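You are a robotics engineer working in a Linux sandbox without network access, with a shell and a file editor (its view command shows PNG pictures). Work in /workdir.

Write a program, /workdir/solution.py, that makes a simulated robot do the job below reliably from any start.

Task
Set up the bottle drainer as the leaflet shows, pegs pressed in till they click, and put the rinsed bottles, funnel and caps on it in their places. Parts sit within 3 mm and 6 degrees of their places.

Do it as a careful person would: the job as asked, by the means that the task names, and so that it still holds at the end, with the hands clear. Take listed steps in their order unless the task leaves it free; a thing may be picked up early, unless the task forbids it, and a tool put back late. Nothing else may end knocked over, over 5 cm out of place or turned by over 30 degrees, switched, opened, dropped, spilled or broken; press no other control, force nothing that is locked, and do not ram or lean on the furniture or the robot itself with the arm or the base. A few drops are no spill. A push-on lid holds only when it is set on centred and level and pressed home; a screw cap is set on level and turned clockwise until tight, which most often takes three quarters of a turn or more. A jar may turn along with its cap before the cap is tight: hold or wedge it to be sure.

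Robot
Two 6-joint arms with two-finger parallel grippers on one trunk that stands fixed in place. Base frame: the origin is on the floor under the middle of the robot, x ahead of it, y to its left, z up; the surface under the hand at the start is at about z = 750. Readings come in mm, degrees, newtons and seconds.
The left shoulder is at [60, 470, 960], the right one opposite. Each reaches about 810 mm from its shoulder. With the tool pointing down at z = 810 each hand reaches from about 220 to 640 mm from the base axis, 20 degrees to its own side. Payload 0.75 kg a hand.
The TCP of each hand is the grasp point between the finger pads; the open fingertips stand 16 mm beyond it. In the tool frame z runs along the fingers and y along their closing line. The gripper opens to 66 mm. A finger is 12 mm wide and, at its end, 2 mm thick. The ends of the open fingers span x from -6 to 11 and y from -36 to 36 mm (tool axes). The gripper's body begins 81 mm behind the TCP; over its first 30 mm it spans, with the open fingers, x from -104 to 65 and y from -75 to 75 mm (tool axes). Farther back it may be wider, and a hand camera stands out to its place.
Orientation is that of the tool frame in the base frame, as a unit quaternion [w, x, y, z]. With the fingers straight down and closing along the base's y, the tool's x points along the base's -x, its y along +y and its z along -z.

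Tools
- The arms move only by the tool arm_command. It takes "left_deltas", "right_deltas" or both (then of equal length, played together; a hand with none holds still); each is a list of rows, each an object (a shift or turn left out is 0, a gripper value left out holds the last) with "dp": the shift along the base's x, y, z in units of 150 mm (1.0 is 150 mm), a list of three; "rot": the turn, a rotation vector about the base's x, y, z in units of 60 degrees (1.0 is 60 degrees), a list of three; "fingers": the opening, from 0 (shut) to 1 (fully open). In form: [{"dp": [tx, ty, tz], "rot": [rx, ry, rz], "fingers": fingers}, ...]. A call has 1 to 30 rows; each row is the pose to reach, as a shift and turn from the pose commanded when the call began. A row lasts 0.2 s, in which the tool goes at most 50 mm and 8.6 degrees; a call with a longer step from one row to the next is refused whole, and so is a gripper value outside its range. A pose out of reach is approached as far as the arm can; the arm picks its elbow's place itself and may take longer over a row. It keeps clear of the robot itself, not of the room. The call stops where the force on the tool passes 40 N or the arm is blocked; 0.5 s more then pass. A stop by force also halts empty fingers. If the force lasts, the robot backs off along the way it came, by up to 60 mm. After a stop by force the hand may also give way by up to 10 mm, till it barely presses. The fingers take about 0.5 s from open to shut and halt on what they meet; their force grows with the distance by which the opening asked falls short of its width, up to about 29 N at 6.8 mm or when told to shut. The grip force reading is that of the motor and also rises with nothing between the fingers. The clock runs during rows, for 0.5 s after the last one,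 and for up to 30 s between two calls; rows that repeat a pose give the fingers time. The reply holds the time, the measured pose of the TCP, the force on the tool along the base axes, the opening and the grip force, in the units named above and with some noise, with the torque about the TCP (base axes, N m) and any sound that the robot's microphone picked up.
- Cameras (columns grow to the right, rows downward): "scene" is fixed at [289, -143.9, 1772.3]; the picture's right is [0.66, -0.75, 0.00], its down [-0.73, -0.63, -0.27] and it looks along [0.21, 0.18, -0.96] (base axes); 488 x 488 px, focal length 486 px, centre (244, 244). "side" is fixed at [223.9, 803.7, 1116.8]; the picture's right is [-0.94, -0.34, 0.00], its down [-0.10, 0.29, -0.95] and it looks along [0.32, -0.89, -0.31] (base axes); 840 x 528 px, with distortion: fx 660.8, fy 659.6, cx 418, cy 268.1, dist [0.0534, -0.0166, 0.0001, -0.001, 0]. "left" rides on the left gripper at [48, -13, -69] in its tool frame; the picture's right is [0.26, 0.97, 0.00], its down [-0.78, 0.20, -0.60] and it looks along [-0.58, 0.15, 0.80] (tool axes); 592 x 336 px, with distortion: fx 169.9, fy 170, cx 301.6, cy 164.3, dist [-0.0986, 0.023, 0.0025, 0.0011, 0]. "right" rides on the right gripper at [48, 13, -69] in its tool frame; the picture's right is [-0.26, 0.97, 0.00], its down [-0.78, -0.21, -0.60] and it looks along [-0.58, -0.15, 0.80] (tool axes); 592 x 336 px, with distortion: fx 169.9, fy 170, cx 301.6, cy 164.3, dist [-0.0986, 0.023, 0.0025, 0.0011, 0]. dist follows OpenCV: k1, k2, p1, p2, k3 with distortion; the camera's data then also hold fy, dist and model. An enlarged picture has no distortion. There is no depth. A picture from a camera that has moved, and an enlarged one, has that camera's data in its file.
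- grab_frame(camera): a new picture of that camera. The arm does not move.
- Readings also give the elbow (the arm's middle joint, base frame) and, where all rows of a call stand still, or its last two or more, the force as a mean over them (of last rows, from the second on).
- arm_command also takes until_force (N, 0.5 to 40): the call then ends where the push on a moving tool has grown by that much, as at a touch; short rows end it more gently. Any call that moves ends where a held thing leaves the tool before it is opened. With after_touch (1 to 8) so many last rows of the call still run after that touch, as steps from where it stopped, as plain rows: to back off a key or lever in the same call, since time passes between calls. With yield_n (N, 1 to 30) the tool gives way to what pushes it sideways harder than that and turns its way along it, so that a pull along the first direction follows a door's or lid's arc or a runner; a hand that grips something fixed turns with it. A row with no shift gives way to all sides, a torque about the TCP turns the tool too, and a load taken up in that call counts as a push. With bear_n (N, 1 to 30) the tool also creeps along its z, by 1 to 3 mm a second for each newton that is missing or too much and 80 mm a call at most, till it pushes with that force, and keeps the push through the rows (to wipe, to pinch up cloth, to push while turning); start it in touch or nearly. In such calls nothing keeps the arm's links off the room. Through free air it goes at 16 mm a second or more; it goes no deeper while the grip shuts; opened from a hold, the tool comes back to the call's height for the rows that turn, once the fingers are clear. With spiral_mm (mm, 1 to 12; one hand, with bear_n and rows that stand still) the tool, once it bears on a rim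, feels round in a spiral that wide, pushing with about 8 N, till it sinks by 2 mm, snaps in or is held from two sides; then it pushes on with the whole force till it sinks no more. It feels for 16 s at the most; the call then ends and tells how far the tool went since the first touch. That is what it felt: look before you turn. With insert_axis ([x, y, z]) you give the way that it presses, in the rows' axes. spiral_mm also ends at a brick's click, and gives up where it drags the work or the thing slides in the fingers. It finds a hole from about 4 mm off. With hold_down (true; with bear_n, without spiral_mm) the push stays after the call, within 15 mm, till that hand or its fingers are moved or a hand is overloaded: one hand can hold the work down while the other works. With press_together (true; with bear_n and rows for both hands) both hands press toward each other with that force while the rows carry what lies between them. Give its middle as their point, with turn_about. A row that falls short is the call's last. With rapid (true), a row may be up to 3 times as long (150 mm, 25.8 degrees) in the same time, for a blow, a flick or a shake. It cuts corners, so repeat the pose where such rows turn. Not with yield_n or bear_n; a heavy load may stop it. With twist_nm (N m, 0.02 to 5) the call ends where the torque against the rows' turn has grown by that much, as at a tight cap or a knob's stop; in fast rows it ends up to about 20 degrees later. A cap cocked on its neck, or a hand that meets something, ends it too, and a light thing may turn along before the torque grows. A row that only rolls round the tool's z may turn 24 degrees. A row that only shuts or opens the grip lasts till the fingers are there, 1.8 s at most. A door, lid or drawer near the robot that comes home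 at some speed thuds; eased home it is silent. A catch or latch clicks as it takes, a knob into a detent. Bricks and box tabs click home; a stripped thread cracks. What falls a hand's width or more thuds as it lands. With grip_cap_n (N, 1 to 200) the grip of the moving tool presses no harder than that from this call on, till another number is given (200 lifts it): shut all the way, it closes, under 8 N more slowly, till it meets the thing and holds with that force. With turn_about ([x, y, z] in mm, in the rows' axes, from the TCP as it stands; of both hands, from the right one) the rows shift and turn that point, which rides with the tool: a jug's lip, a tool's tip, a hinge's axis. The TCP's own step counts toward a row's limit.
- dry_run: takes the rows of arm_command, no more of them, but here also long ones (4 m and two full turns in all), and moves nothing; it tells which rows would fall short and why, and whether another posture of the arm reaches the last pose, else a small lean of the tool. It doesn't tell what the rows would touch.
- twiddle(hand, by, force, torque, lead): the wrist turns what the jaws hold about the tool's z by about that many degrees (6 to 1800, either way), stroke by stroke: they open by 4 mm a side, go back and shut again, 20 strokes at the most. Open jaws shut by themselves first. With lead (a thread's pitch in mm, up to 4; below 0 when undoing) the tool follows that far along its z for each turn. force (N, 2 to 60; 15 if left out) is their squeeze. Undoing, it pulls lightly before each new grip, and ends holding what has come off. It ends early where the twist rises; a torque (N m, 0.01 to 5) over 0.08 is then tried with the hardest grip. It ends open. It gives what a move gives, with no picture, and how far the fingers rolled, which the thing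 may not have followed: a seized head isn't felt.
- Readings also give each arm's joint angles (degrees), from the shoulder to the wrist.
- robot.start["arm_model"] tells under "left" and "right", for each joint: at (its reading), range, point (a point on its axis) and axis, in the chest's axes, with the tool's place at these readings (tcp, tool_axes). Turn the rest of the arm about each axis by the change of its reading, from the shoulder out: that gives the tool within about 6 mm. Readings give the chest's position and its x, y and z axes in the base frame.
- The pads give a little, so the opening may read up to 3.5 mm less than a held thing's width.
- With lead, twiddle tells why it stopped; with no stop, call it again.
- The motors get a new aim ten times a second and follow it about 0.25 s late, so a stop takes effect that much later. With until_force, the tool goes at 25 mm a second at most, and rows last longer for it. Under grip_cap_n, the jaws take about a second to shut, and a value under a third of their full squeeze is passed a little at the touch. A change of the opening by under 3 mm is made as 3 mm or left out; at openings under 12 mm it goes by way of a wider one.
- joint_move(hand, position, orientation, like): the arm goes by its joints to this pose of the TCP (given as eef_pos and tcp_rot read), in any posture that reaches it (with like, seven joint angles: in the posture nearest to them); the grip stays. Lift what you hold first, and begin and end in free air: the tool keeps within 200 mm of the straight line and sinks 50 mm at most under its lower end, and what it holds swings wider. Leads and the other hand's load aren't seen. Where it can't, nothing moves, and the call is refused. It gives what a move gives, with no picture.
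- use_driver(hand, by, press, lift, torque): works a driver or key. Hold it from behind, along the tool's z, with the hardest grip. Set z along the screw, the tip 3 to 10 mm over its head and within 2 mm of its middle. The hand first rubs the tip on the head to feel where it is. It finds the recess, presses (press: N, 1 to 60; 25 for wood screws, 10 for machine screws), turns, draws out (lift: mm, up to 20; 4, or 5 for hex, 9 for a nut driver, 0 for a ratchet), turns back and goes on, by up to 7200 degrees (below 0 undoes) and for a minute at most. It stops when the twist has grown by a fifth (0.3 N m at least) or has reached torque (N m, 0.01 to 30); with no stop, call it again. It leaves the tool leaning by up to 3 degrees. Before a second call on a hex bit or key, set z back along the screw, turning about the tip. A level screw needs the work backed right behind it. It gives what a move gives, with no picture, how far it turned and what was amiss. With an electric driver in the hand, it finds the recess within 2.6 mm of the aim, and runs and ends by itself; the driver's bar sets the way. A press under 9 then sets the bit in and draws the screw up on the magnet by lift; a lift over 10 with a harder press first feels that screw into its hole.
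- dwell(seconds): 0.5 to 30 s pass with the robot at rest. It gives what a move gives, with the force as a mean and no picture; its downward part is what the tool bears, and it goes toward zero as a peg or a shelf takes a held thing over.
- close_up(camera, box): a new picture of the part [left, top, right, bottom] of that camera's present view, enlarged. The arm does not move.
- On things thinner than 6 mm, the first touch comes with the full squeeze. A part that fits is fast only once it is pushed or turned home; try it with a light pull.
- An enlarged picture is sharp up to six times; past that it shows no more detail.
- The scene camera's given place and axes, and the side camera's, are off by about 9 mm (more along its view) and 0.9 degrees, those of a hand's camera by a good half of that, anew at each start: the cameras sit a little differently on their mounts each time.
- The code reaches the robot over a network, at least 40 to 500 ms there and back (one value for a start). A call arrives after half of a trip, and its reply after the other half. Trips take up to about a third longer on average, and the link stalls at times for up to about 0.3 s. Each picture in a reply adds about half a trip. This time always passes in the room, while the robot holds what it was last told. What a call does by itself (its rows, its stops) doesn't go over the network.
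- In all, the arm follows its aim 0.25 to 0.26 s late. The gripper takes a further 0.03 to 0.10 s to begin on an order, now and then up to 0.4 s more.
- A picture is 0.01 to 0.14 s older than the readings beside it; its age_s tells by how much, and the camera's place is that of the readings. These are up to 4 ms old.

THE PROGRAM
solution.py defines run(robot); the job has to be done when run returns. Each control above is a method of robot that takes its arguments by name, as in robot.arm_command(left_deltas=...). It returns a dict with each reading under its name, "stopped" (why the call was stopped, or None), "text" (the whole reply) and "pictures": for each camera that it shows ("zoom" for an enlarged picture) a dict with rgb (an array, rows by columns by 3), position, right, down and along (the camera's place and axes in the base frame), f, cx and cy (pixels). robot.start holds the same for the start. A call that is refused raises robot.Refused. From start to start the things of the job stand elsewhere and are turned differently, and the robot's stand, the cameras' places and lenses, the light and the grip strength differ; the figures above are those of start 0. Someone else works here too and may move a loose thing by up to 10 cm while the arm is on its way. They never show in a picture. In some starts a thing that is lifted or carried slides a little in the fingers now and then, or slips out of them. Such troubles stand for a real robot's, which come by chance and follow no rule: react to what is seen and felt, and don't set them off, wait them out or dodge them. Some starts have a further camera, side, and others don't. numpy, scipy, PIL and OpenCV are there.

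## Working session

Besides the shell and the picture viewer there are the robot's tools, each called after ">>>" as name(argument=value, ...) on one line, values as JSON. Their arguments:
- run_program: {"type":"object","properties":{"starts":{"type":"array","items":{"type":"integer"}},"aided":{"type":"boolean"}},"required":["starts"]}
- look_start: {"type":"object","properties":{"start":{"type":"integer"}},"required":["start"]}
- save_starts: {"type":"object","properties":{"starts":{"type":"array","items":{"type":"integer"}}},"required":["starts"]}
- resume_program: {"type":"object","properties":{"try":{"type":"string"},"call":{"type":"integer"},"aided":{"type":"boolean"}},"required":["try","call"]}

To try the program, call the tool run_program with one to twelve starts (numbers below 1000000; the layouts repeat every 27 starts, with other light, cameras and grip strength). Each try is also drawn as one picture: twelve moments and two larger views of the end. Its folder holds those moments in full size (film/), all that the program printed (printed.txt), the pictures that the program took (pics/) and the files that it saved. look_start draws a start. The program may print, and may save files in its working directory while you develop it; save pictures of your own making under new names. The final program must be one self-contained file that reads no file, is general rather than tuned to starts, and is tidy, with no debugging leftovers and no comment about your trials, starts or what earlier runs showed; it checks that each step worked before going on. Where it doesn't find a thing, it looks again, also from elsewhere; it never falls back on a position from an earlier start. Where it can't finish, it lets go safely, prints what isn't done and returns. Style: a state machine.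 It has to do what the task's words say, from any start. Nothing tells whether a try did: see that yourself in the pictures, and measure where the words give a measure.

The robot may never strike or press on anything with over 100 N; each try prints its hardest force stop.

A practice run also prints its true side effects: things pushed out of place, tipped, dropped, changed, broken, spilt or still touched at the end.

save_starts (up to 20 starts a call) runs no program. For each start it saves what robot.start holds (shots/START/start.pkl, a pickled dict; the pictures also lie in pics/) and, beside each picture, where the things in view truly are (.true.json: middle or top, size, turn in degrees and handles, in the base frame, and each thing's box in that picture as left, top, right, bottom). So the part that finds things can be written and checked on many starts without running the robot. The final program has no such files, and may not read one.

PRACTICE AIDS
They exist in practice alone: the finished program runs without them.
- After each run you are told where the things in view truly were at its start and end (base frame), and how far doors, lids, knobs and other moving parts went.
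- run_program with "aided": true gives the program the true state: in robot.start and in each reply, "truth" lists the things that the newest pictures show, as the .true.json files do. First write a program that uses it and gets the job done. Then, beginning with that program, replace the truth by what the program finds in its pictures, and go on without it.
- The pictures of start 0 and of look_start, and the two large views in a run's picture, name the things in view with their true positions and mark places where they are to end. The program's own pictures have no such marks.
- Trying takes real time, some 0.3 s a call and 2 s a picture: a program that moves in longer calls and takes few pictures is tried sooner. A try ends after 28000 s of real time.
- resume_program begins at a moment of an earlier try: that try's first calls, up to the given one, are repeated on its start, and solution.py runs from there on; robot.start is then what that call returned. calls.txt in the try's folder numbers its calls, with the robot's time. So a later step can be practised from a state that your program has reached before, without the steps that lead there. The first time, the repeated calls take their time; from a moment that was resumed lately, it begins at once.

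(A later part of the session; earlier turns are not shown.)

>>> run_program(starts=[74,75,78,79,80,59,66,68,63,65,70,71], aided=true)

```text
start 74: the program ran to its end; ended at 1028 s after 762 calls; force stops 0; side effects: none; picture: runs/021_start74/film.png
truly, at the start (base frame, mm): bottle drainer middle [519.0, -100.0, 762.0], turned -87.0 degrees; cap rail middle [448.0, -390.0, 768.0], turned -90.0 degrees; rinsed pink bottle middle [551.0, 266.0, 771.0], turned -92.0 degrees; rinsed cap middle [559.0, -315.0, 759.0], turned -156.0 degrees; rinsed green bottle middle [549.0, 191.0, 771.0], turned -92.0 degrees; rinsed cap middle [338.0, -233.0, 759.0], turned -149.0 degrees; rinsed orange bottle middle [394.0, 195.0, 769.0], turned -92.0 degrees; rinsed cap middle [393.0, -425.0, 763.0], turned 83.0 degrees; rinsed purple bottle middle [392.0, 120.0, 769.0], turned -92.0 degrees; rinsed cap middle [365.0, -337.0, 763.0], turned 34.0 degrees; rinsed yellow bottle middle [396.0, 270.0, 769.0], turned -92.0 degrees; rinsed cap middle [382.0, -486.0, 763.0], turned -90.0 degrees; small funnel middle [554.0, 117.0, 787.0], turned -92.0 degrees; long peg middle [510.0, -290.0, 830.0], turned -90.0 degrees; long peg middle [510.0, -330.0, 830.0], turned -90.0 degrees; long peg middle [510.0, -370.0, 830.0], turned -90.0 degrees
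truly, at the end (base frame, mm): bottle drainer middle [521.0, -99.0, 762.0], turned -87.0 degrees; cap rail middle [451.0, -103.0, 776.0], turned -87.0 degrees; rinsed pink bottle middle [574.0, -14.0, 845.0], turned -88.0 degrees; rinsed cap middle [449.0, -60.0, 787.0], turned -123.0 degrees; rinsed green bottle middle [584.0, -178.0, 845.0], turned -95.0 degrees; rinsed cap middle [446.0, -16.0, 787.0], turned -100.0 degrees; rinsed orange bottle middle [508.0, -18.0, 827.0], turned -87.0 degrees; rinsed cap middle [454.0, -148.0, 787.0], turned -45.0 degrees; rinsed purple bottle middle [513.0, -99.0, 827.0], turned -89.0 degrees; rinsed cap middle [452.0, -102.0, 787.0], turned -82.0 degrees; rinsed yellow bottle middle [518.0, -182.0, 826.0], turned -88.0 degrees; rinsed cap middle [456.0, -190.0, 787.0], turned -163.0 degrees; small funnel middle [579.0, -96.0, 803.0], turned 18.0 degrees; long peg middle [574.0, -14.0, 830.0], turned 19.0 degrees; long peg middle [578.0, -95.0, 830.0], turned 34.0 degrees; long peg middle [583.0, -178.0, 830.0], turned 31.0 degrees
SUMMARY done 18/18; 55 press left long peg: the left long peg did not snap in | 75 press left long peg: the left long peg did not snap in | 100 redo left long peg [5.33 2.32] | 137 press middle long peg: the middle long peg did not snap in | 168 redo middle long peg [3.39 1.48] | 214 redo right long peg [5.23 2.26] | 280 redo left short peg [3.   1.77] | 612 fetch cap 1: the cap 1 is not where it was

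start 75: the program ran to its end; ended at 924 s after 659 calls; force stops 0; side effects: none; picture: runs/021_start75/film.png
truly, at the start (base frame, mm): bottle drainer middle [468.0, 5.0, 762.0], turned -85.0 degrees; cap rail middle [385.0, -302.0, 768.0], turned -84.0 degrees; rinsed pink bottle middle [502.0, 357.0, 771.0], turned -90.0 degrees; rinsed cap middle [329.0, -207.0, 763.0], turned -88.0 degrees; rinsed green bottle middle [502.0, 282.0, 771.0], turned -90.0 degrees; rinsed cap middle [319.0, -140.0, 759.0], turned -73.0 degrees; rinsed orange bottle middle [348.0, 282.0, 769.0], turned -90.0 degrees; rinsed cap middle [294.0, -291.0, 763.0], turned 92.0 degrees; rinsed purple bottle middle [348.0, 207.0, 769.0], turned -90.0 degrees; rinsed cap middle [325.0, -357.0, 763.0], turned -84.0 degrees; rinsed yellow bottle middle [348.0, 357.0, 769.0], turned -90.0 degrees; rinsed cap middle [330.0, -405.0, 763.0], turned -84.0 degrees; small funnel middle [510.0, 208.0, 787.0], turned -90.0 degrees; long peg middle [436.0, -196.0, 830.0], turned -84.0 degrees; long peg middle [441.0, -236.0, 830.0], turned -84.0 degrees; long peg middle [445.0, -276.0, 830.0], turned -84.0 degrees
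truly, at the end (base frame, mm): bottle drainer middle [468.0, 5.0, 762.0], turned -85.0 degrees; cap rail middle [398.0, -1.0, 776.0], turned -85.0 degrees; rinsed pink bottle middle [519.0, 92.0, 845.0], turned 93.0 degrees; rinsed cap middle [395.0, 43.0, 787.0], turned 173.0 degrees; rinsed green bottle middle [532.0, -71.0, 845.0], turned -87.0 degrees; rinsed cap middle [391.0, 86.0, 787.0], turned -8.0 degrees; rinsed orange bottle middle [453.0, 86.0, 827.0], turned 95.0 degrees; rinsed cap middle [397.0, -1.0, 787.0], turned -55.0 degrees; rinsed purple bottle middle [461.0, 3.0, 826.0], turned 93.0 degrees; rinsed cap middle [402.0, -45.0, 787.0], turned -155.0 degrees; rinsed yellow bottle middle [466.0, -77.0, 827.0], turned -87.0 degrees; rinsed cap middle [406.0, -88.0, 787.0], turned -168.0 degrees; small funnel middle [525.0, 10.0, 803.0], turned -128.0 degrees; long peg middle [519.0, 91.0, 830.0], turned -11.0 degrees; long peg middle [525.0, 9.0, 830.0], turned -25.0 degrees; long peg middle [532.0, -72.0, 830.0], turned -40.0 degrees
SUMMARY done 18/18; 69 redo left long peg [2.22 0.96] | 109 redo middle long peg [2.74 1.19] | 194 redo left short peg [3.72 2.21] | 286 redo right short peg [2.3  1.35]

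start 78: the program ran to its end; ended at 965 s after 644 calls; force stops 0; side effects: none; picture: runs/021_start78/film.png
truly, at the start (base frame, mm): bottle drainer middle [439.0, -110.0, 762.0], turned -89.0 degrees; cap rail middle [380.0, -404.0, 768.0], turned -90.0 degrees; rinsed pink bottle middle [522.0, 264.0, 771.0], turned -92.0 degrees; rinsed cap middle [314.0, -309.0, 763.0], turned -90.0 degrees; rinsed green bottle middle [518.0, 189.0, 771.0], turned -92.0 degrees; rinsed cap middle [512.0, -375.0, 759.0], turned 109.0 degrees; rinsed orange bottle middle [363.0, 196.0, 769.0], turned -92.0 degrees; rinsed cap middle [511.0, -298.0, 759.0], turned 64.0 degrees; rinsed purple bottle middle [360.0, 121.0, 769.0], turned -92.0 degrees; rinsed cap middle [305.0, -239.0, 759.0], turned -90.0 degrees; rinsed yellow bottle middle [367.0, 271.0, 769.0], turned -92.0 degrees; rinsed cap middle [315.0, -501.0, 763.0], turned -90.0 degrees; small funnel middle [523.0, 115.0, 787.0], turned -92.0 degrees; long peg middle [442.0, -304.0, 830.0], turned -90.0 degrees; long peg middle [442.0, -344.0, 830.0], turned -90.0 degrees; long peg middle [442.0, -384.0, 830.0], turned -90.0 degrees
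truly, at the end (base frame, mm): bottle drainer middle [439.0, -110.0, 762.0], turned -90.0 degrees; cap rail middle [369.0, -110.0, 776.0], turned 91.0 degrees; rinsed pink bottle middle [496.0, -28.0, 845.0], turned 89.0 degrees; rinsed cap middle [369.0, -111.0, 787.0], turned 46.0 degrees; rinsed green bottle middle [497.0, -191.0, 845.0], turned -90.0 degrees; rinsed cap middle [369.0, -153.0, 787.0], turned 128.0 degrees; rinsed orange bottle middle [430.0, -29.0, 827.0], turned 89.0 degrees; rinsed cap middle [369.0, -67.0, 787.0], turned 66.0 degrees; rinsed purple bottle middle [430.0, -109.0, 826.0], turned -90.0 degrees; rinsed cap middle [368.0, -24.0, 787.0], turned -75.0 degrees; rinsed yellow bottle middle [431.0, -191.0, 826.0], turned -91.0 degrees; rinsed cap middle [369.0, -198.0, 787.0], turned 76.0 degrees; small funnel middle [495.0, -111.0, 803.0], turned 133.0 degrees; long peg middle [496.0, -29.0, 830.0], turned -44.0 degrees; long peg middle [496.0, -110.0, 830.0], turned 74.0 degrees; long peg middle [497.0, -192.0, 830.0], turned 60.0 degrees
SUMMARY done 18/18; 592 redo cap 4 [2.39 0.57]

start 79: the program ran to its end; ended at 996 s after 651 calls; force stops 0; side effects: none; picture: runs/021_start79/film.png
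truly, at the start (base frame, mm): bottle drainer middle [454.0, -85.0, 762.0], turned -89.0 degrees; cap rail middle [382.0, -401.0, 768.0], turned -88.0 degrees; rinsed pink bottle middle [516.0, 270.0, 771.0], turned -89.0 degrees; rinsed cap middle [313.0, -307.0, 763.0], turned -88.0 degrees; rinsed green bottle middle [518.0, 195.0, 771.0], turned -89.0 degrees; rinsed cap middle [279.0, -236.0, 759.0], turned 163.0 degrees; rinsed orange bottle middle [363.0, 192.0, 769.0], turned -89.0 degrees; rinsed cap middle [324.0, -361.0, 763.0], turned -20.0 degrees; rinsed purple bottle middle [364.0, 117.0, 769.0], turned -89.0 degrees; rinsed cap middle [306.0, -446.0, 763.0], turned -175.0 degrees; rinsed yellow bottle middle [361.0, 267.0, 769.0], turned -89.0 degrees; rinsed cap middle [319.0, -499.0, 763.0], turned -88.0 degrees; small funnel middle [526.0, 121.0, 787.0], turned -89.0 degrees; long peg middle [441.0, -299.0, 830.0], turned -88.0 degrees; long peg middle [442.0, -339.0, 830.0], turned -88.0 degrees; long peg middle [443.0, -379.0, 830.0], turned -88.0 degrees
truly, at the end (base frame, mm): bottle drainer middle [454.0, -85.0, 762.0], turned -89.0 degrees; cap rail middle [385.0, -86.0, 776.0], turned 91.0 degrees; rinsed pink bottle middle [510.0, -1.0, 845.0], turned 91.0 degrees; rinsed cap middle [385.0, -44.0, 787.0], turned -170.0 degrees; rinsed green bottle middle [512.0, -167.0, 845.0], turned -90.0 degrees; rinsed cap middle [383.0, 0.0, 787.0], turned -153.0 degrees; rinsed orange bottle middle [445.0, -4.0, 827.0], turned 91.0 degrees; rinsed cap middle [384.0, -87.0, 787.0], turned 131.0 degrees; rinsed purple bottle middle [446.0, -86.0, 826.0], turned -91.0 degrees; rinsed cap middle [386.0, -130.0, 787.0], turned -54.0 degrees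; rinsed yellow bottle middle [448.0, -168.0, 826.0], turned -91.0 degrees; rinsed cap middle [386.0, -172.0, 787.0], turned 62.0 degrees; small funnel middle [511.0, -83.0, 803.0], turned 4.0 degrees; long peg middle [511.0, -2.0, 830.0], turned 31.0 degrees; long peg middle [512.0, -83.0, 830.0], turned 60.0 degrees; long peg middle [514.0, -166.0, 830.0], turned -32.0 degrees
SUMMARY done 18/18; 61 redo left long peg [4.25 1.84] | 122 press right long peg: the right long peg did not snap in | 143 redo right long peg [4.4 1.9]

start 80: the program ran to its end; ended at 1053 s after 734 calls; force stops 0; side effects: none; picture: runs/021_start80/film.png
truly, at the start (base frame, mm): bottle drainer middle [486.0, -107.0, 762.0], turned -87.0 degrees; cap rail middle [448.0, -390.0, 768.0], turned -90.0 degrees; rinsed pink bottle middle [559.0, 255.0, 771.0], turned -93.0 degrees; rinsed cap middle [561.0, -408.0, 759.0], turned -67.0 degrees; rinsed green bottle middle [554.0, 180.0, 771.0], turned -93.0 degrees; rinsed cap middle [373.0, -299.0, 763.0], turned 26.0 degrees; rinsed orange bottle middle [400.0, 189.0, 769.0], turned -93.0 degrees; rinsed cap middle [560.0, -288.0, 759.0], turned 137.0 degrees; rinsed purple bottle middle [396.0, 114.0, 769.0], turned -93.0 degrees; rinsed cap middle [382.0, -438.0, 763.0], turned -90.0 degrees; rinsed yellow bottle middle [404.0, 264.0, 769.0], turned -93.0 degrees; rinsed cap middle [382.0, -486.0, 763.0], turned -90.0 degrees; small funnel middle [558.0, 106.0, 787.0], turned -93.0 degrees; long peg middle [510.0, -290.0, 830.0], turned -90.0 degrees; long peg middle [510.0, -330.0, 830.0], turned -90.0 degrees; long peg middle [510.0, -370.0, 830.0], turned -90.0 degrees
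truly, at the end (base frame, mm): bottle drainer middle [487.0, -106.0, 762.0], turned -87.0 degrees; cap rail middle [418.0, -110.0, 776.0], turned -87.0 degrees; rinsed pink bottle middle [540.0, -21.0, 845.0], turned -89.0 degrees; rinsed cap middle [418.0, -110.0, 787.0], turned -34.0 degrees; rinsed green bottle middle [548.0, -186.0, 845.0], turned -86.0 degrees; rinsed cap middle [416.0, -67.0, 787.0], turned -105.0 degrees; rinsed orange bottle middle [475.0, -24.0, 826.0], turned 92.0 degrees; rinsed cap middle [414.0, -23.0, 787.0], turned 141.0 degrees; rinsed purple bottle middle [480.0, -106.0, 827.0], turned -89.0 degrees; rinsed cap middle [420.0, -154.0, 787.0], turned -179.0 degrees; rinsed yellow bottle middle [483.0, -189.0, 827.0], turned -90.0 degrees; rinsed cap middle [422.0, -197.0, 787.0], turned -162.0 degrees; small funnel middle [545.0, -103.0, 803.0], turned 162.0 degrees; long peg middle [541.0, -21.0, 830.0], turned -26.0 degrees; long peg middle [544.0, -103.0, 830.0], turned 32.0 degrees; long peg middle [549.0, -185.0, 830.0], turned 47.0 degrees
SUMMARY done 18/18; 67 redo left long peg [2.42 1.05] | 100 press middle long peg: the middle long peg did not snap in | 126 redo middle long peg [2.26 1.  ] | 172 redo right long peg [2.33 1.03] | 297 redo right short peg [2.64 1.56] | 627 redo cap 2 [3.62 0.36]

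start 59: the program ran to its end; ended at 1055 s after 688 calls; force stops 0; side effects: none; picture: runs/021_start59/film.png
truly, at the start (base frame, mm): bottle drainer middle [399.0, 46.0, 762.0], turned -92.0 degrees; cap rail middle [339.0, -243.0, 768.0], turned -93.0 degrees; rinsed pink bottle middle [449.0, 413.0, 771.0], turned -87.0 degrees; rinsed cap middle [252.0, -135.0, 763.0], turned -116.0 degrees; rinsed green bottle middle [453.0, 339.0, 771.0], turned -87.0 degrees; rinsed cap middle [276.0, -191.0, 763.0], turned -93.0 degrees; rinsed orange bottle middle [298.0, 330.0, 769.0], turned -87.0 degrees; rinsed cap middle [257.0, -236.0, 763.0], turned -87.0 degrees; rinsed purple bottle middle [303.0, 255.0, 769.0], turned -87.0 degrees; rinsed cap middle [271.0, -287.0, 763.0], turned -93.0 degrees; rinsed yellow bottle middle [294.0, 405.0, 769.0], turned -87.0 degrees; rinsed cap middle [268.0, -335.0, 763.0], turned -93.0 degrees; small funnel middle [465.0, 265.0, 787.0], turned -87.0 degrees; long peg middle [406.0, -146.0, 830.0], turned -93.0 degrees; long peg middle [404.0, -186.0, 830.0], turned -93.0 degrees; long peg middle [402.0, -226.0, 830.0], turned -93.0 degrees
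truly, at the end (base frame, mm): bottle drainer middle [400.0, 47.0, 762.0], turned -92.0 degrees; cap rail middle [330.0, 48.0, 776.0], turned -92.0 degrees; rinsed pink bottle middle [460.0, 128.0, 845.0], turned 89.0 degrees; rinsed cap middle [331.0, 93.0, 787.0], turned 171.0 degrees; rinsed green bottle middle [455.0, -37.0, 845.0], turned 89.0 degrees; rinsed cap middle [333.0, 136.0, 787.0], turned 178.0 degrees; rinsed orange bottle middle [395.0, 129.0, 827.0], turned 89.0 degrees; rinsed cap middle [330.0, 48.0, 787.0], turned -38.0 degrees; rinsed purple bottle middle [392.0, 48.0, 827.0], turned 88.0 degrees; rinsed cap middle [329.0, 5.0, 787.0], turned -4.0 degrees; rinsed yellow bottle middle [389.0, -36.0, 826.0], turned -93.0 degrees; rinsed cap middle [327.0, -40.0, 787.0], turned 5.0 degrees; small funnel middle [457.0, 44.0, 803.0], turned 8.0 degrees; long peg middle [460.0, 127.0, 830.0], turned 14.0 degrees; long peg middle [458.0, 45.0, 831.0], turned 30.0 degrees; long peg middle [456.0, -37.0, 830.0], turned -61.0 degrees
SUMMARY done 18/18; 64 redo left long peg [4.32 1.86] | 110 redo middle long peg [6.27 2.71] | 206 redo left short peg [4.57 2.7 ] | 493 align cap 1: the cap 1 has left the fingers | 537 fetch cap 2: the cap 2 is not where it was | 585 redo cap 2 [4.76 0.49]

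start 66: the program ran to its end; ended at 1296 s after 701 calls; force stops 0; side effects: none; picture: runs/021_start66/film.png
truly, at the start (base frame, mm): bottle drainer middle [425.0, -47.0, 762.0], turned -96.0 degrees; cap rail middle [336.0, -355.0, 768.0], turned -89.0 degrees; rinsed pink bottle middle [466.0, 305.0, 771.0], turned -90.0 degrees; rinsed cap middle [267.0, -261.0, 763.0], turned -89.0 degrees; rinsed green bottle middle [466.0, 230.0, 771.0], turned -90.0 degrees; rinsed cap middle [246.0, -308.0, 763.0], turned -18.0 degrees; rinsed orange bottle middle [311.0, 230.0, 769.0], turned -90.0 degrees; rinsed cap middle [270.0, -356.0, 763.0], turned -89.0 degrees; rinsed purple bottle middle [311.0, 155.0, 769.0], turned -90.0 degrees; rinsed cap middle [257.0, -403.0, 763.0], turned -89.0 degrees; rinsed yellow bottle middle [311.0, 305.0, 769.0], turned -90.0 degrees; rinsed cap middle [272.0, -452.0, 763.0], turned -89.0 degrees; small funnel middle [473.0, 156.0, 787.0], turned -90.0 degrees; long peg middle [395.0, -253.0, 830.0], turned -89.0 degrees; long peg middle [396.0, -293.0, 830.0], turned -89.0 degrees; long peg middle [397.0, -333.0, 830.0], turned -89.0 degrees
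truly, at the end (base frame, mm): bottle drainer middle [425.0, -47.0, 762.0], turned -96.0 degrees; cap rail middle [356.0, -39.0, 776.0], turned 83.0 degrees; rinsed pink bottle middle [491.0, 27.0, 845.0], turned 84.0 degrees; rinsed cap middle [365.0, 48.0, 787.0], turned 8.0 degrees; rinsed green bottle middle [473.0, -136.0, 845.0], turned -97.0 degrees; rinsed cap middle [360.0, 4.0, 787.0], turned -176.0 degrees; rinsed orange bottle middle [426.0, 36.0, 827.0], turned 84.0 degrees; rinsed cap middle [356.0, -38.0, 787.0], turned 40.0 degrees; rinsed purple bottle middle [417.0, -47.0, 827.0], turned 83.0 degrees; rinsed cap middle [350.0, -84.0, 787.0], turned 39.0 degrees; rinsed yellow bottle middle [407.0, -127.0, 827.0], turned -100.0 degrees; rinsed cap middle [345.0, -125.0, 787.0], turned 69.0 degrees; small funnel middle [482.0, -52.0, 803.0], turned -153.0 degrees; long peg middle [492.0, 28.0, 830.0], turned 38.0 degrees; long peg middle [482.0, -54.0, 830.0], turned 53.0 degrees; long peg middle [473.0, -135.0, 830.0], turned -38.0 degrees
SUMMARY done 18/18; 60 redo left long peg [5.48 2.37] | 116 redo middle long peg [4.72 2.04] | 225 redo left short peg [5.04 2.99]

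start 68: the program ran to its end; ended at 1140 s after 722 calls; force stops 0; side effects: none; picture: runs/021_start68/film.png
truly, at the start (base frame, mm): bottle drainer middle [461.0, -96.0, 762.0], turned -83.0 degrees; cap rail middle [396.0, -390.0, 768.0], turned -92.0 degrees; rinsed pink bottle middle [515.0, 264.0, 771.0], turned -95.0 degrees; rinsed cap middle [316.0, -283.0, 763.0], turned -174.0 degrees; rinsed green bottle middle [509.0, 189.0, 771.0], turned -95.0 degrees; rinsed cap middle [331.0, -340.0, 763.0], turned -92.0 degrees; rinsed orange bottle middle [354.0, 202.0, 769.0], turned -95.0 degrees; rinsed cap middle [330.0, -388.0, 763.0], turned -92.0 degrees; rinsed purple bottle middle [348.0, 127.0, 769.0], turned -95.0 degrees; rinsed cap middle [328.0, -436.0, 763.0], turned -92.0 degrees; rinsed yellow bottle middle [361.0, 277.0, 769.0], turned -95.0 degrees; rinsed cap middle [327.0, -484.0, 763.0], turned -92.0 degrees; small funnel middle [510.0, 115.0, 787.0], turned -95.0 degrees; long peg middle [460.0, -292.0, 830.0], turned -92.0 degrees; long peg middle [459.0, -332.0, 830.0], turned -92.0 degrees; long peg middle [458.0, -372.0, 830.0], turned -92.0 degrees
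truly, at the end (base frame, mm): bottle drainer middle [461.0, -96.0, 762.0], turned -83.0 degrees; cap rail middle [392.0, -104.0, 776.0], turned 97.0 degrees; rinsed pink bottle middle [509.0, -8.0, 845.0], turned -84.0 degrees; rinsed cap middle [380.0, -18.0, 787.0], turned -62.0 degrees; rinsed green bottle middle [527.0, -172.0, 845.0], turned -83.0 degrees; rinsed cap middle [387.0, -62.0, 787.0], turned 49.0 degrees; rinsed orange bottle middle [443.0, -16.0, 827.0], turned 96.0 degrees; rinsed cap middle [392.0, -105.0, 787.0], turned 35.0 degrees; rinsed purple bottle middle [453.0, -97.0, 827.0], turned -85.0 degrees; rinsed cap middle [397.0, -148.0, 787.0], turned 34.0 degrees; rinsed yellow bottle middle [462.0, -179.0, 826.0], turned -87.0 degrees; rinsed cap middle [404.0, -193.0, 787.0], turned -167.0 degrees; small funnel middle [518.0, -90.0, 803.0], turned 122.0 degrees; long peg middle [509.0, -8.0, 830.0], turned -37.0 degrees; long peg middle [518.0, -89.0, 830.0], turned 52.0 degrees; long peg middle [529.0, -170.0, 830.0], turned 35.0 degrees
SUMMARY done 18/18; 67 redo left long peg [4.15 1.81] | 115 press middle long peg: the middle long peg did not snap in | 166 redo right long peg [3.73 1.62] | 255 press middle short peg: the middle short peg did not snap in | 693 redo cap 5 [2.43 0.25]

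start 63: the program ran to its end; ended at 797 s after 584 calls; force stops 0; side effects: dry cap0 is still touched; picture: runs/021_start63/film.png
truly, at the start (base frame, mm): bottle drainer middle [424.0, -36.0, 762.0], turned -91.0 degrees; cap rail middle [328.0, -346.0, 768.0], turned -87.0 degrees; rinsed pink bottle middle [454.0, 314.0, 771.0], turned -90.0 degrees; rinsed cap middle [459.0, -374.0, 759.0], turned -19.0 degrees; rinsed green bottle middle [454.0, 239.0, 771.0], turned -90.0 degrees; rinsed cap middle [260.0, -301.0, 763.0], turned -87.0 degrees; rinsed orange bottle middle [299.0, 240.0, 769.0], turned -90.0 degrees; rinsed cap middle [232.0, -245.0, 763.0], turned -24.0 degrees; rinsed purple bottle middle [298.0, 165.0, 769.0], turned -90.0 degrees; rinsed cap middle [264.0, -397.0, 763.0], turned -87.0 degrees; rinsed yellow bottle middle [299.0, 315.0, 769.0], turned -90.0 degrees; rinsed cap middle [266.0, -445.0, 763.0], turned -87.0 degrees; small funnel middle [461.0, 165.0, 787.0], turned -90.0 degrees; long peg middle [385.0, -243.0, 830.0], turned -87.0 degrees; long peg middle [387.0, -283.0, 830.0], turned -87.0 degrees; long peg middle [389.0, -323.0, 830.0], turned -87.0 degrees
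truly, at the end (base frame, mm): bottle drainer middle [424.0, -36.0, 762.0], turned -91.0 degrees; cap rail middle [354.0, -35.0, 776.0], turned 89.0 degrees; rinsed pink bottle middle [483.0, 44.0, 845.0], turned 89.0 degrees; rinsed cap middle [465.0, -373.0, 795.0], turned -20.0 degrees; rinsed green bottle middle [480.0, -119.0, 844.0], turned -92.0 degrees; rinsed cap middle [356.0, 9.0, 787.0], turned 119.0 degrees; rinsed orange bottle middle [417.0, 46.0, 826.0], turned 89.0 degrees; rinsed cap middle [356.0, 54.0, 787.0], turned -146.0 degrees; rinsed purple bottle middle [416.0, -36.0, 827.0], turned 87.0 degrees; rinsed cap middle [262.0, -396.0, 763.0], turned -88.0 degrees; rinsed yellow bottle middle [414.0, -117.0, 826.0], turned -91.0 degrees; rinsed cap middle [264.0, -444.0, 763.0], turned -88.0 degrees; small funnel middle [483.0, -37.0, 803.0], turned -2.0 degrees; long peg middle [484.0, 45.0, 830.0], turned -31.0 degrees; long peg middle [482.0, -37.0, 830.0], turned 59.0 degrees; long peg middle [480.0, -119.0, 830.0], turned -32.0 degrees
SUMMARY done 15/18; 65 redo left long peg [4.32 1.88] | 110 redo middle long peg [5.29 2.29] | 231 redo middle short peg [2.49 1.48] | 548 align cap 3: there is no free way for the right arm | 551 align cap 3: there is no free way for the right arm | 554 align cap 3: there is no free way for the right arm | 557 align cap 3: there is no free way for the right arm | 560 align cap 3: there is no free way for the right arm | 563 align cap 3: there is no free way for the right arm | 566 align cap 3: there is no free way for the right arm | 569 align cap 3: there is no free way for the right arm | 572 put_aside cap 3: there is no free way for the right arm | 575 put_aside cap 3: there is no free way for the right arm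 | 578 put_aside cap 3: there is no free way for the right arm | 581 put_aside cap 3: there is no free way for the right arm | 584 put_aside cap 3: there is no free way for the right arm

start 65: the program ran to its end; ended at 1646 s after 947 calls; force stops 0; side effects: none; picture: runs/021_start65/film.png
truly, at the start (base frame, mm): bottle drainer middle [497.0, -40.0, 762.0], turned -86.0 degrees; cap rail middle [443.0, -341.0, 768.0], turned -88.0 degrees; rinsed pink bottle middle [571.0, 322.0, 771.0], turned -91.0 degrees; rinsed cap middle [373.0, -248.0, 763.0], turned -88.0 degrees; rinsed green bottle middle [570.0, 247.0, 771.0], turned -91.0 degrees; rinsed cap middle [375.0, -296.0, 763.0], turned -88.0 degrees; rinsed orange bottle middle [415.0, 249.0, 769.0], turned -91.0 degrees; rinsed cap middle [377.0, -344.0, 763.0], turned -88.0 degrees; rinsed purple bottle middle [414.0, 174.0, 769.0], turned -91.0 degrees; rinsed cap middle [379.0, -392.0, 763.0], turned -88.0 degrees; rinsed yellow bottle middle [416.0, 324.0, 769.0], turned -91.0 degrees; rinsed cap middle [381.0, -440.0, 763.0], turned -88.0 degrees; small funnel middle [577.0, 173.0, 787.0], turned -91.0 degrees; long peg middle [501.0, -239.0, 830.0], turned -88.0 degrees; long peg middle [503.0, -279.0, 830.0], turned -88.0 degrees; long peg middle [504.0, -319.0, 830.0], turned -88.0 degrees
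truly, at the end (base frame, mm): bottle drainer middle [497.0, -39.0, 762.0], turned -86.0 degrees; cap rail middle [428.0, -44.0, 776.0], turned -86.0 degrees; rinsed pink bottle middle [549.0, 47.0, 844.0], turned 93.0 degrees; rinsed cap middle [421.0, 43.0, 787.0], turned -144.0 degrees; rinsed green bottle middle [561.0, -117.0, 845.0], turned -88.0 degrees; rinsed cap middle [424.0, -1.0, 787.0], turned -144.0 degrees; rinsed orange bottle middle [483.0, 42.0, 827.0], turned 95.0 degrees; rinsed cap middle [429.0, -43.0, 787.0], turned -145.0 degrees; rinsed purple bottle middle [490.0, -40.0, 827.0], turned -87.0 degrees; rinsed cap middle [430.0, -87.0, 787.0], turned -158.0 degrees; rinsed yellow bottle middle [495.0, -121.0, 826.0], turned -87.0 degrees; rinsed cap middle [434.0, -131.0, 787.0], turned -157.0 degrees; small funnel middle [555.0, -35.0, 803.0], turned 123.0 degrees; long peg middle [549.0, 47.0, 830.0], turned 20.0 degrees; long peg middle [555.0, -35.0, 830.0], turned 19.0 degrees; long peg middle [562.0, -117.0, 830.0], turned 33.0 degrees
SUMMARY done 18/18; 37 calibrate None: the left camera did not see the drainer well | 73 calibrate None: the left camera did not see the drainer well | 109 calibrate None: the left camera did not see the drainer well | 145 calibrate None: the left camera did not see the drainer well | 237 redo middle long peg [5.52 2.39] | 281 redo right long peg [2.29 1.01] | 349 press left short peg: the left short peg did not snap in | 371 redo left short peg [2.73 1.63] | 539 redo green bottle [0.89 4.02] | 652 redo purple bottle [1.17 4.17] | 836 redo cap 3 [2.23 0.71] | 855 redo cap 3 [2.92 0.75] | 924 redo cap 5 [4.54 1.43]

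start 70: the program ran to its end; ended at 1104 s after 773 calls; force stops 0; side effects: none; picture: runs/021_start70/film.png
truly, at the start (base frame, mm): bottle drainer middle [513.0, 52.0, 762.0], turned -91.0 degrees; cap rail middle [471.0, -247.0, 768.0], turned -94.0 degrees; rinsed pink bottle middle [561.0, 429.0, 771.0], turned -88.0 degrees; rinsed cap middle [426.0, -148.0, 763.0], turned 14.0 degrees; rinsed green bottle middle [564.0, 354.0, 771.0], turned -88.0 degrees; rinsed cap middle [408.0, -194.0, 763.0], turned -94.0 degrees; rinsed orange bottle middle [409.0, 348.0, 769.0], turned -88.0 degrees; rinsed cap middle [378.0, -242.0, 763.0], turned 104.0 degrees; rinsed purple bottle middle [411.0, 273.0, 769.0], turned -88.0 degrees; rinsed cap middle [401.0, -290.0, 763.0], turned -94.0 degrees; rinsed yellow bottle middle [406.0, 423.0, 769.0], turned -88.0 degrees; rinsed cap middle [398.0, -338.0, 763.0], turned -94.0 degrees; small funnel middle [574.0, 281.0, 787.0], turned -88.0 degrees; long peg middle [540.0, -152.0, 830.0], turned -94.0 degrees; long peg middle [537.0, -192.0, 830.0], turned -94.0 degrees; long peg middle [534.0, -232.0, 830.0], turned -94.0 degrees
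truly, at the end (base frame, mm): bottle drainer middle [480.0, 47.0, 762.0], turned -92.0 degrees; cap rail middle [409.0, 49.0, 776.0], turned -92.0 degrees; rinsed pink bottle middle [542.0, 127.0, 844.0], turned 87.0 degrees; rinsed cap middle [413.0, 136.0, 787.0], turned -19.0 degrees; rinsed green bottle middle [535.0, -38.0, 845.0], turned -94.0 degrees; rinsed cap middle [412.0, 93.0, 787.0], turned 158.0 degrees; rinsed orange bottle middle [475.0, 130.0, 827.0], turned 87.0 degrees; rinsed cap middle [411.0, 50.0, 787.0], turned 133.0 degrees; rinsed purple bottle middle [472.0, 47.0, 826.0], turned 87.0 degrees; rinsed cap middle [408.0, 6.0, 787.0], turned -37.0 degrees; rinsed yellow bottle middle [468.0, -35.0, 826.0], turned -93.0 degrees; rinsed cap middle [406.0, -39.0, 787.0], turned -21.0 degrees; small funnel middle [537.0, 44.0, 803.0], turned -135.0 degrees; long peg middle [541.0, 126.0, 830.0], turned -153.0 degrees; long peg middle [538.0, 44.0, 830.0], turned -31.0 degrees; long peg middle [534.0, -38.0, 830.0], turned 14.0 degrees
SUMMARY done 18/18; 86 press left long peg: the left long peg did not snap in | 153 press right long peg: the right long peg did not snap in | 192 press right long peg: the right long peg did not snap in | 220 press right long peg: the right long peg did not snap in | 239 press right long peg: the right long peg did not snap in | 501 fetch purple bottle: the purple bottle is not where it was

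start 71: the program ran to its end; ended at 990 s after 469 calls; force stops 0; side effects: none; picture: runs/021_start71/film.png
truly, at the start (base frame, mm): bottle drainer middle [501.0, -48.0, 762.0], turned -91.0 degrees; cap rail middle [398.0, -340.0, 768.0], turned -90.0 degrees; rinsed pink bottle middle [522.0, 315.0, 771.0], turned -92.0 degrees; rinsed cap middle [313.0, -256.0, 763.0], turned -5.0 degrees; rinsed green bottle middle [520.0, 240.0, 771.0], turned -92.0 degrees; rinsed cap middle [510.0, -280.0, 759.0], turned 114.0 degrees; rinsed orange bottle middle [365.0, 245.0, 769.0], turned -92.0 degrees; rinsed cap middle [511.0, -417.0, 759.0], turned -129.0 degrees; rinsed purple bottle middle [362.0, 170.0, 769.0], turned -92.0 degrees; rinsed cap middle [329.0, -322.0, 763.0], turned -65.0 degrees; rinsed yellow bottle middle [367.0, 320.0, 769.0], turned -92.0 degrees; rinsed cap middle [332.0, -436.0, 763.0], turned -90.0 degrees; small funnel middle [525.0, 166.0, 787.0], turned -92.0 degrees; long peg middle [460.0, -240.0, 830.0], turned -90.0 degrees; long peg middle [460.0, -280.0, 830.0], turned -90.0 degrees; long peg middle [460.0, -320.0, 830.0], turned -90.0 degrees
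truly, at the end (base frame, mm): bottle drainer middle [501.0, -48.0, 762.0], turned -91.0 degrees; cap rail middle [398.0, -340.0, 768.0], turned -90.0 degrees; rinsed pink bottle middle [522.0, 315.0, 771.0], turned -92.0 degrees; rinsed cap middle [313.0, -256.0, 763.0], turned -5.0 degrees; rinsed green bottle middle [520.0, 240.0, 771.0], turned -92.0 degrees; rinsed cap middle [510.0, -280.0, 759.0], turned 114.0 degrees; rinsed orange bottle middle [365.0, 245.0, 769.0], turned -92.0 degrees; rinsed cap middle [511.0, -417.0, 759.0], turned -129.0 degrees; rinsed purple bottle middle [362.0, 170.0, 769.0], turned -92.0 degrees; rinsed cap middle [329.0, -322.0, 763.0], turned -65.0 degrees; rinsed yellow bottle middle [367.0, 320.0, 769.0], turned -92.0 degrees; rinsed cap middle [332.0, -436.0, 763.0], turned -90.0 degrees; small funnel middle [525.0, 166.0, 787.0], turned -92.0 degrees; long peg middle [460.0, -240.0, 830.0], turned -90.0 degrees; long peg middle [460.0, -280.0, 830.0], turned -90.0 degrees; long peg middle [460.0, -320.0, 830.0], turned -90.0 degrees
SUMMARY done 0/18; 37 calibrate None: the left camera did not see the drainer well | 73 calibrate None: the left camera did not see the drainer well | 109 calibrate None: the left camera did not see the drainer well | 145 calibrate None: the left camera did not see the drainer well | 181 calibrate None: the left camera did not see the drainer well | 217 calibrate None: the left camera did not see the drainer well | 253 calibrate None: the left camera did not see the drainer well | 289 calibrate None: the left camera did not see the drainer well | 325 calibrate None: the left camera did not see the drainer well | 361 calibrate None: the left camera did not see the drainer well | 397 calibrate None: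 the left camera did not see the drainer well | 433 calibrate None: the left camera did not see the drainer well | 469 calibrate None: the left camera did not see the drainer well
```

```bash
cd /workdir/dev; export OMP_NUM_THREADS=1 OPENBLAS_NUM_THREADS=1; python fin.py 021; cat tr.sh; ./tr.sh 021_start71 0 75 200
```

```text
59  | capr 0.0,-1.4 t0 (-0.1,0.3 t0) | pin -0.9,1.0 t0 (-0.5,0.6 t0) y1(-0) | cap2 -0.6,-0.4 t0 (0.2,0.1 t0) | gre -0.1,-0.0 t0 (-0.6,-0.3 t0) y1(-1) | cap1 -0.1,-1.4 t0 (0.9,-0.9 t1) | ora 0.1,-0.2 t0 (0.3,0.5 t1) y1(-1) | cap3 0.0,-1.4 t0 (0.1,-0.5 t0) | pur -0.0,0.7 t0 (0.4,0.8 t1) y0(-0) | cap4 0.5,-0.5 t0 (-0.3,-0.0 t1) | yel -0.1,-1.3 t0 (-0.4,-1.1 t0) y-1(-4) | cap5 0.1,-1.5 t0 (-0.7,-0.4 t1) | fun -0.9,-1.0 t0 (-0.7,-0.6 t0) | le -0.8,0.0 t0 | mi 0.0,0.0 t0 | ri 0.9,0.0 t0
63  | capr -0.0,-0.2 t0 (0.0,-0.2 t1) | pin -0.4,-1.0 t0 (-0.3,-0.3 t0) y0(-1) | gre -0.6,-0.0 t0 (-0.3,0.4 t1) y-1(1) | cap2 1.2,-0.2 t0 (0.3,0.4 t0) | ora -0.4,-0.1 t0 (-0.6,-0.2 t1) y0(0) | cap1 0.4,0.8 t0 (0.1,0.5 t0) | pur 0.0,-0.1 t0 (0.4,0.2 t0) y-2(-1) | yel -0.6,0.8 t0 (-0.4,0.7 t1) y0(1) | fun 1.0,0.0 t0 (0.6,0.8 t0) | le 0.6,0.0 t0 | mi 0.0,0.0 t0 | ri -0.6,-0.0 t0
65  | capr 0.8,-0.2 t0 (0.4,-0.2 t1) | pin -0.1,0.2 t0 (-0.2,0.2 t1) y-1(-1) | cap1 -0.1,-0.9 t0 (-0.4,-0.4 t0) | gre 0.4,-0.3 t0 (-0.5,0.4 t0) y-2(-3) | cap2 -0.2,-1.0 t0 (-0.7,-0.2 t0) | ora -0.3,-0.2 t0 (-0.9,0.7 t0) y1(1) | cap3 1.9,0.8 t0 (0.7,1.0 t1) | pur 0.9,-0.5 t1 (0.2,0.1 t1) y-1(-2) | cap4 -0.2,0.8 t0 (-0.6,1.4 t0) | yel 0.3,0.3 t0 (0.2,0.5 t1) y-1(-2) | cap5 0.7,0.6 t0 (-0.2,1.7 t2) | fun 0.1,-0.1 t0 (-0.3,0.3 t1) | le -0.1,0.2 t0 | mi 0.1,-0.1 t0 | ri 1.4,-0.3 t0
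66  | capr 0.5,0.7 t0 (0.2,0.3 t0) | pin -0.1,-1.5 t0 (0.1,-0.5 t0) y0(-1) | cap1 0.4,0.2 t0 (0.6,-0.3 t0) | gre -1.0,-1.5 t0 (1.0,0.3 t1) y-1(-1) | cap2 0.0,-0.1 t0 (0.3,-1.1 t0) | ora 0.3,0.6 t0 (0.1,0.6 t0) y0(1) | cap3 0.4,1.7 t0 (1.0,1.1 t0) | pur 0.0,-0.8 t0 (1.0,-1.0 t0) y-1(-0) | cap4 -0.7,-0.6 t0 (-0.6,-0.9 t1) | yel -1.5,0.6 t1 (-0.8,0.3 t1) y-4(-6) | cap5 -1.4,2.1 t0 (0.0,1.3 t1) | fun -0.8,1.0 t0 (-0.8,1.4 t0) | le 0.8,-0.4 t0 | mi -0.6,-1.0 t0 | ri -1.1,-0.5 t0
68  | capr 0.5,0.5 t0 (0.1,0.3 t1) | pin 0.4,-0.5 t0 (0.6,-0.3 t0) y-1(-2) | cap1 -0.9,-0.7 t0 (-0.4,0.0 t0) | gre -1.8,-1.5 t0 (-1.2,-0.8 t1) y0(-0) | cap2 0.7,-1.2 t0 (0.7,-0.4 t0) | ora -0.1,-0.4 t0 (-0.0,0.7 t0) y-1(-0) | cap3 0.4,-0.5 t0 (-0.0,0.3 t0) | pur -0.1,-0.0 t1 (-0.1,0.5 t1) y-2(-3) | cap4 0.1,0.2 t0 (0.2,0.6 t0) | yel -1.1,-0.5 t0 (-0.9,0.1 t1) y-4(-4) | cap5 1.6,-1.3 t0 (1.0,-0.5 t1) | fun -0.7,-1.0 t0 (-0.4,-0.6 t0) | le 0.4,-0.5 t0 | mi -0.6,0.0 t0 | ri 0.5,0.3 t0
70  | capr -1.0,-0.5 t0 (-0.4,0.5 t0) | pin 1.2,0.1 t0 (0.9,0.8 t0) y-1(0) | cap1 -0.1,-1.4 t0 (-0.4,-1.0 t1) | gre -0.1,-1.0 t0 (0.9,-0.2 t1) y-2(-1) | cap2 0.4,-0.4 t0 (-0.0,-0.6 t1) | ora 0.1,0.8 t0 (-0.4,1.7 t0) y-1(2) | cap3 0.9,0.6 t0 (0.6,0.2 t1) | pur 0.0,-0.3 t0 (0.6,0.4 t1) y-1(-0) | cap4 -0.5,0.5 t0 (-0.4,0.3 t1) | yel -1.1,-0.4 t0 (-0.7,0.2 t1) y-1(-2) | cap5 -1.0,-0.5 t0 (-0.3,-0.6 t1) | fun -0.9,-1.0 t0 (-0.5,-0.8 t0) | le 0.2,-0.9 t0 | mi 0.1,-1.0 t0 | ri -1.1,-1.1 t0
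71 
74  | capr -0.1,-0.3 t0 (-0.2,0.4 t1) | pin -0.6,0.1 t0 (0.9,-0.3 t0) y-1(-1) | cap2 0.1,-1.3 t0 (0.5,-0.6 t0) | gre 0.8,-0.2 t0 (0.3,-0.3 t0) y-8(-7) | cap1 -0.6,-1.2 t0 (-0.2,-0.4 t1) | ora -0.7,-0.4 t0 (-0.1,-0.0 t0) y0(0) | cap4 0.5,-1.4 t0 (-0.0,-0.3 t0) | pur 0.0,0.4 t1 (0.4,0.4 t1) y-2(-2) | cap3 0.9,0.6 t0 (0.5,1.2 t0) | yel 0.7,-0.7 t0 (0.9,-0.8 t1) y-1(-3) | cap5 0.3,0.5 t0 (-0.5,0.6 t1) | fun 0.1,-0.0 t0 (0.3,-0.3 t0) | le -0.6,0.1 t0 | mi -0.9,1.0 t1 | ri -0.2,-0.1 t0
75  | capr -0.3,0.1 t0 (-0.1,-0.5 t0) | pin 0.4,0.2 t0 (0.3,0.3 t1) y-2(-1) | cap2 0.6,0.2 t0 (0.2,-1.1 t1) | gre -0.9,0.7 t0 (-0.3,1.3 t1) y-2(-1) | cap1 0.4,-0.6 t0 (-0.1,-1.2 t1) | ora 0.1,-0.0 t0 (-0.2,0.5 t1) y0(2) | cap3 -1.3,0.2 t0 (-2.0,-0.3 t1) | pur 0.9,-1.4 t0 (0.6,-1.0 t1) y-2(-2) | cap4 -0.1,-0.1 t0 (-0.4,-0.6 t1) | yel -1.1,0.5 t1 (-0.8,0.8 t1) y-2(-4) | cap5 0.1,0.8 t0 (-0.0,-0.2 t1) | fun -0.8,0.0 t0 (0.4,-0.4 t1) | le 0.3,-0.8 t0 | mi -0.9,-1.0 t1 | ri -1.0,-0.3 t0
78  | capr 0.0,0.0 t0 (0.2,0.4 t0) | pin -1.0,0.0 t0 (0.2,0.1 t1) y-1(0) | cap3 0.0,-1.0 t0 (-0.2,-1.0 t0) | gre 0.0,1.0 t0 (0.2,1.6 t1) y0(-0) | cap4 0.0,1.0 t0 (-0.0,1.5 t1) | ora -1.0,-1.0 t1 (-0.3,0.1 t0) y-1(-0) | cap2 0.0,-1.0 t0 (0.1,-0.7 t0) | pur -1.0,1.0 t0 (-0.1,1.3 t1) y0(-1) | cap1 -1.0,-2.0 t0 (-0.1,-1.2 t0) | yel 0.0,1.0 t0 (-0.2,0.5 t1) y-1(-2) | cap5 0.0,0.0 t0 (-0.6,0.6 t0) | fun -2.0,-1.0 t0 (-1.5,-0.9 t0) | le -1.0,-1.0 t1 | mi -1.0,0.0 t1 | ri 0.0,0.0 t0
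79  | capr 1.0,0.2 t0 (0.3,0.2 t0) | pin -0.5,1.0 t0 (-0.5,1.6 t0) y0(1) | cap2 1.7,-1.8 t0 (1.3,-1.1 t0) | gre -1.4,-1.0 t0 (-1.2,0.1 t0) y-1(-2) | cap1 0.5,-1.8 t0 (0.7,-1.4 t0) | ora 0.4,-0.9 t0 (-0.2,0.5 t0) y0(-0) | cap3 -0.0,-0.8 t0 (-0.2,-1.0 t0) | pur -0.0,-0.9 t0 (0.4,-0.7 t0) y-2(-2) | cap4 1.2,0.2 t0 (1.1,0.2 t0) | yel 0.6,-0.9 t0 (1.1,-0.3 t1) y-2(-1) | cap5 0.5,2.2 t0 (-0.2,2.0 t0) | fun -1.0,1.0 t0 (-0.7,0.8 t0) | le 0.4,-0.0 t0 | mi 0.0,1.0 t1 | ri 0.6,-0.0 t0
80  | capr 0.9,-0.4 t0 (-0.5,-0.3 t1) | pin -0.6,0.1 t0 (0.3,0.4 t0) y-2(-1) | cap3 0.9,-0.4 t0 (0.2,-0.3 t0) | gre -1.3,-1.1 t0 (-0.6,-0.0 t1) y1(1) | cap2 1.1,-1.3 t0 (1.2,-1.2 t0) | ora 0.3,0.5 t0 (0.3,1.2 t1) y-1(0) | cap1 1.4,-1.3 t0 (1.3,-0.7 t0) | pur 1.0,0.4 t0 (0.9,0.4 t1) y-2(-4) | cap4 0.6,-0.4 t0 (0.3,-0.4 t0) | yel -0.3,-0.7 t0 (-0.6,-0.2 t1) y-3(-5) | cap5 0.3,0.5 t0 (-0.1,1.1 t0) | fun 0.1,-0.0 t0 (1.0,0.8 t0) | le 0.4,0.1 t0 | mi -0.9,0.0 t1 | ri -0.2,-0.1 t0
#!/bin/bash
grep -v "'scene'\]\|DRAINER\|settle" /workdir/runs/$1/trace.txt | awk -F'[][ ]' -v a=$2 -v b=$3 '$2>=a && $2<=b' | sed 's/  */ /g; s/cpu.*//' | cut -c1-${4:-170}
[0 0] == start None 
[4 9] == survey None 
[9 9] found cap rail[ 402 -346 768] funnel[545 157 787] green bottle[541 231 771] pink bottle[546 306 771] purple bottle[382 165 770] orange bottle[387 240 770] yellow bottle[391 315 770] cap 1[ 334 -
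[9 9] == calibrate None 
[37 79] TROUBLE calibrate None the left camera did not see the drainer well
[37 79] errors [-0.09 0.26 -0.1 0.73 -2.92 1.12 1.75 0.93 5.41 0.07 0.21 0.19 0.14 0.58 1.28 0.08 -0.13] [-0.94 0.03 0.1 3.63 -2.07 4.29 2.48 1.83 10.26 0.58 -0.06 0.1 -0.16 -0.56 0.17 0.11 -0.14] dec
[37 79] == recover None 
[39 79] == survey None 
[45 86] found cap rail[ 402 -346 768] funnel[545 157 787] green bottle[541 231 771] pink bottle[546 306 771] purple bottle[382 165 770] orange bottle[387 240 770] yellow bottle[391 315 770] cap 1[ 333
[45 86] == calibrate None 
[73 155] TROUBLE calibrate None the left camera did not see the drainer well
[73 155] errors [-0.17 0.35 -0.21 0.72 -2.82 1.11 2.05 1.09 5.09 0.05 0.2 0.17 0.15 0.68 1.23 0.05 -0.18] [-0.95 0.02 0.18 3.67 -2.14 4.28 3.09 1.85 10.4 0.54 -0.05 0.1 -0.17 -0.66 0.21 0.09 -0.13] de
[73 155] == recover None 
[75 155] == survey None 
```

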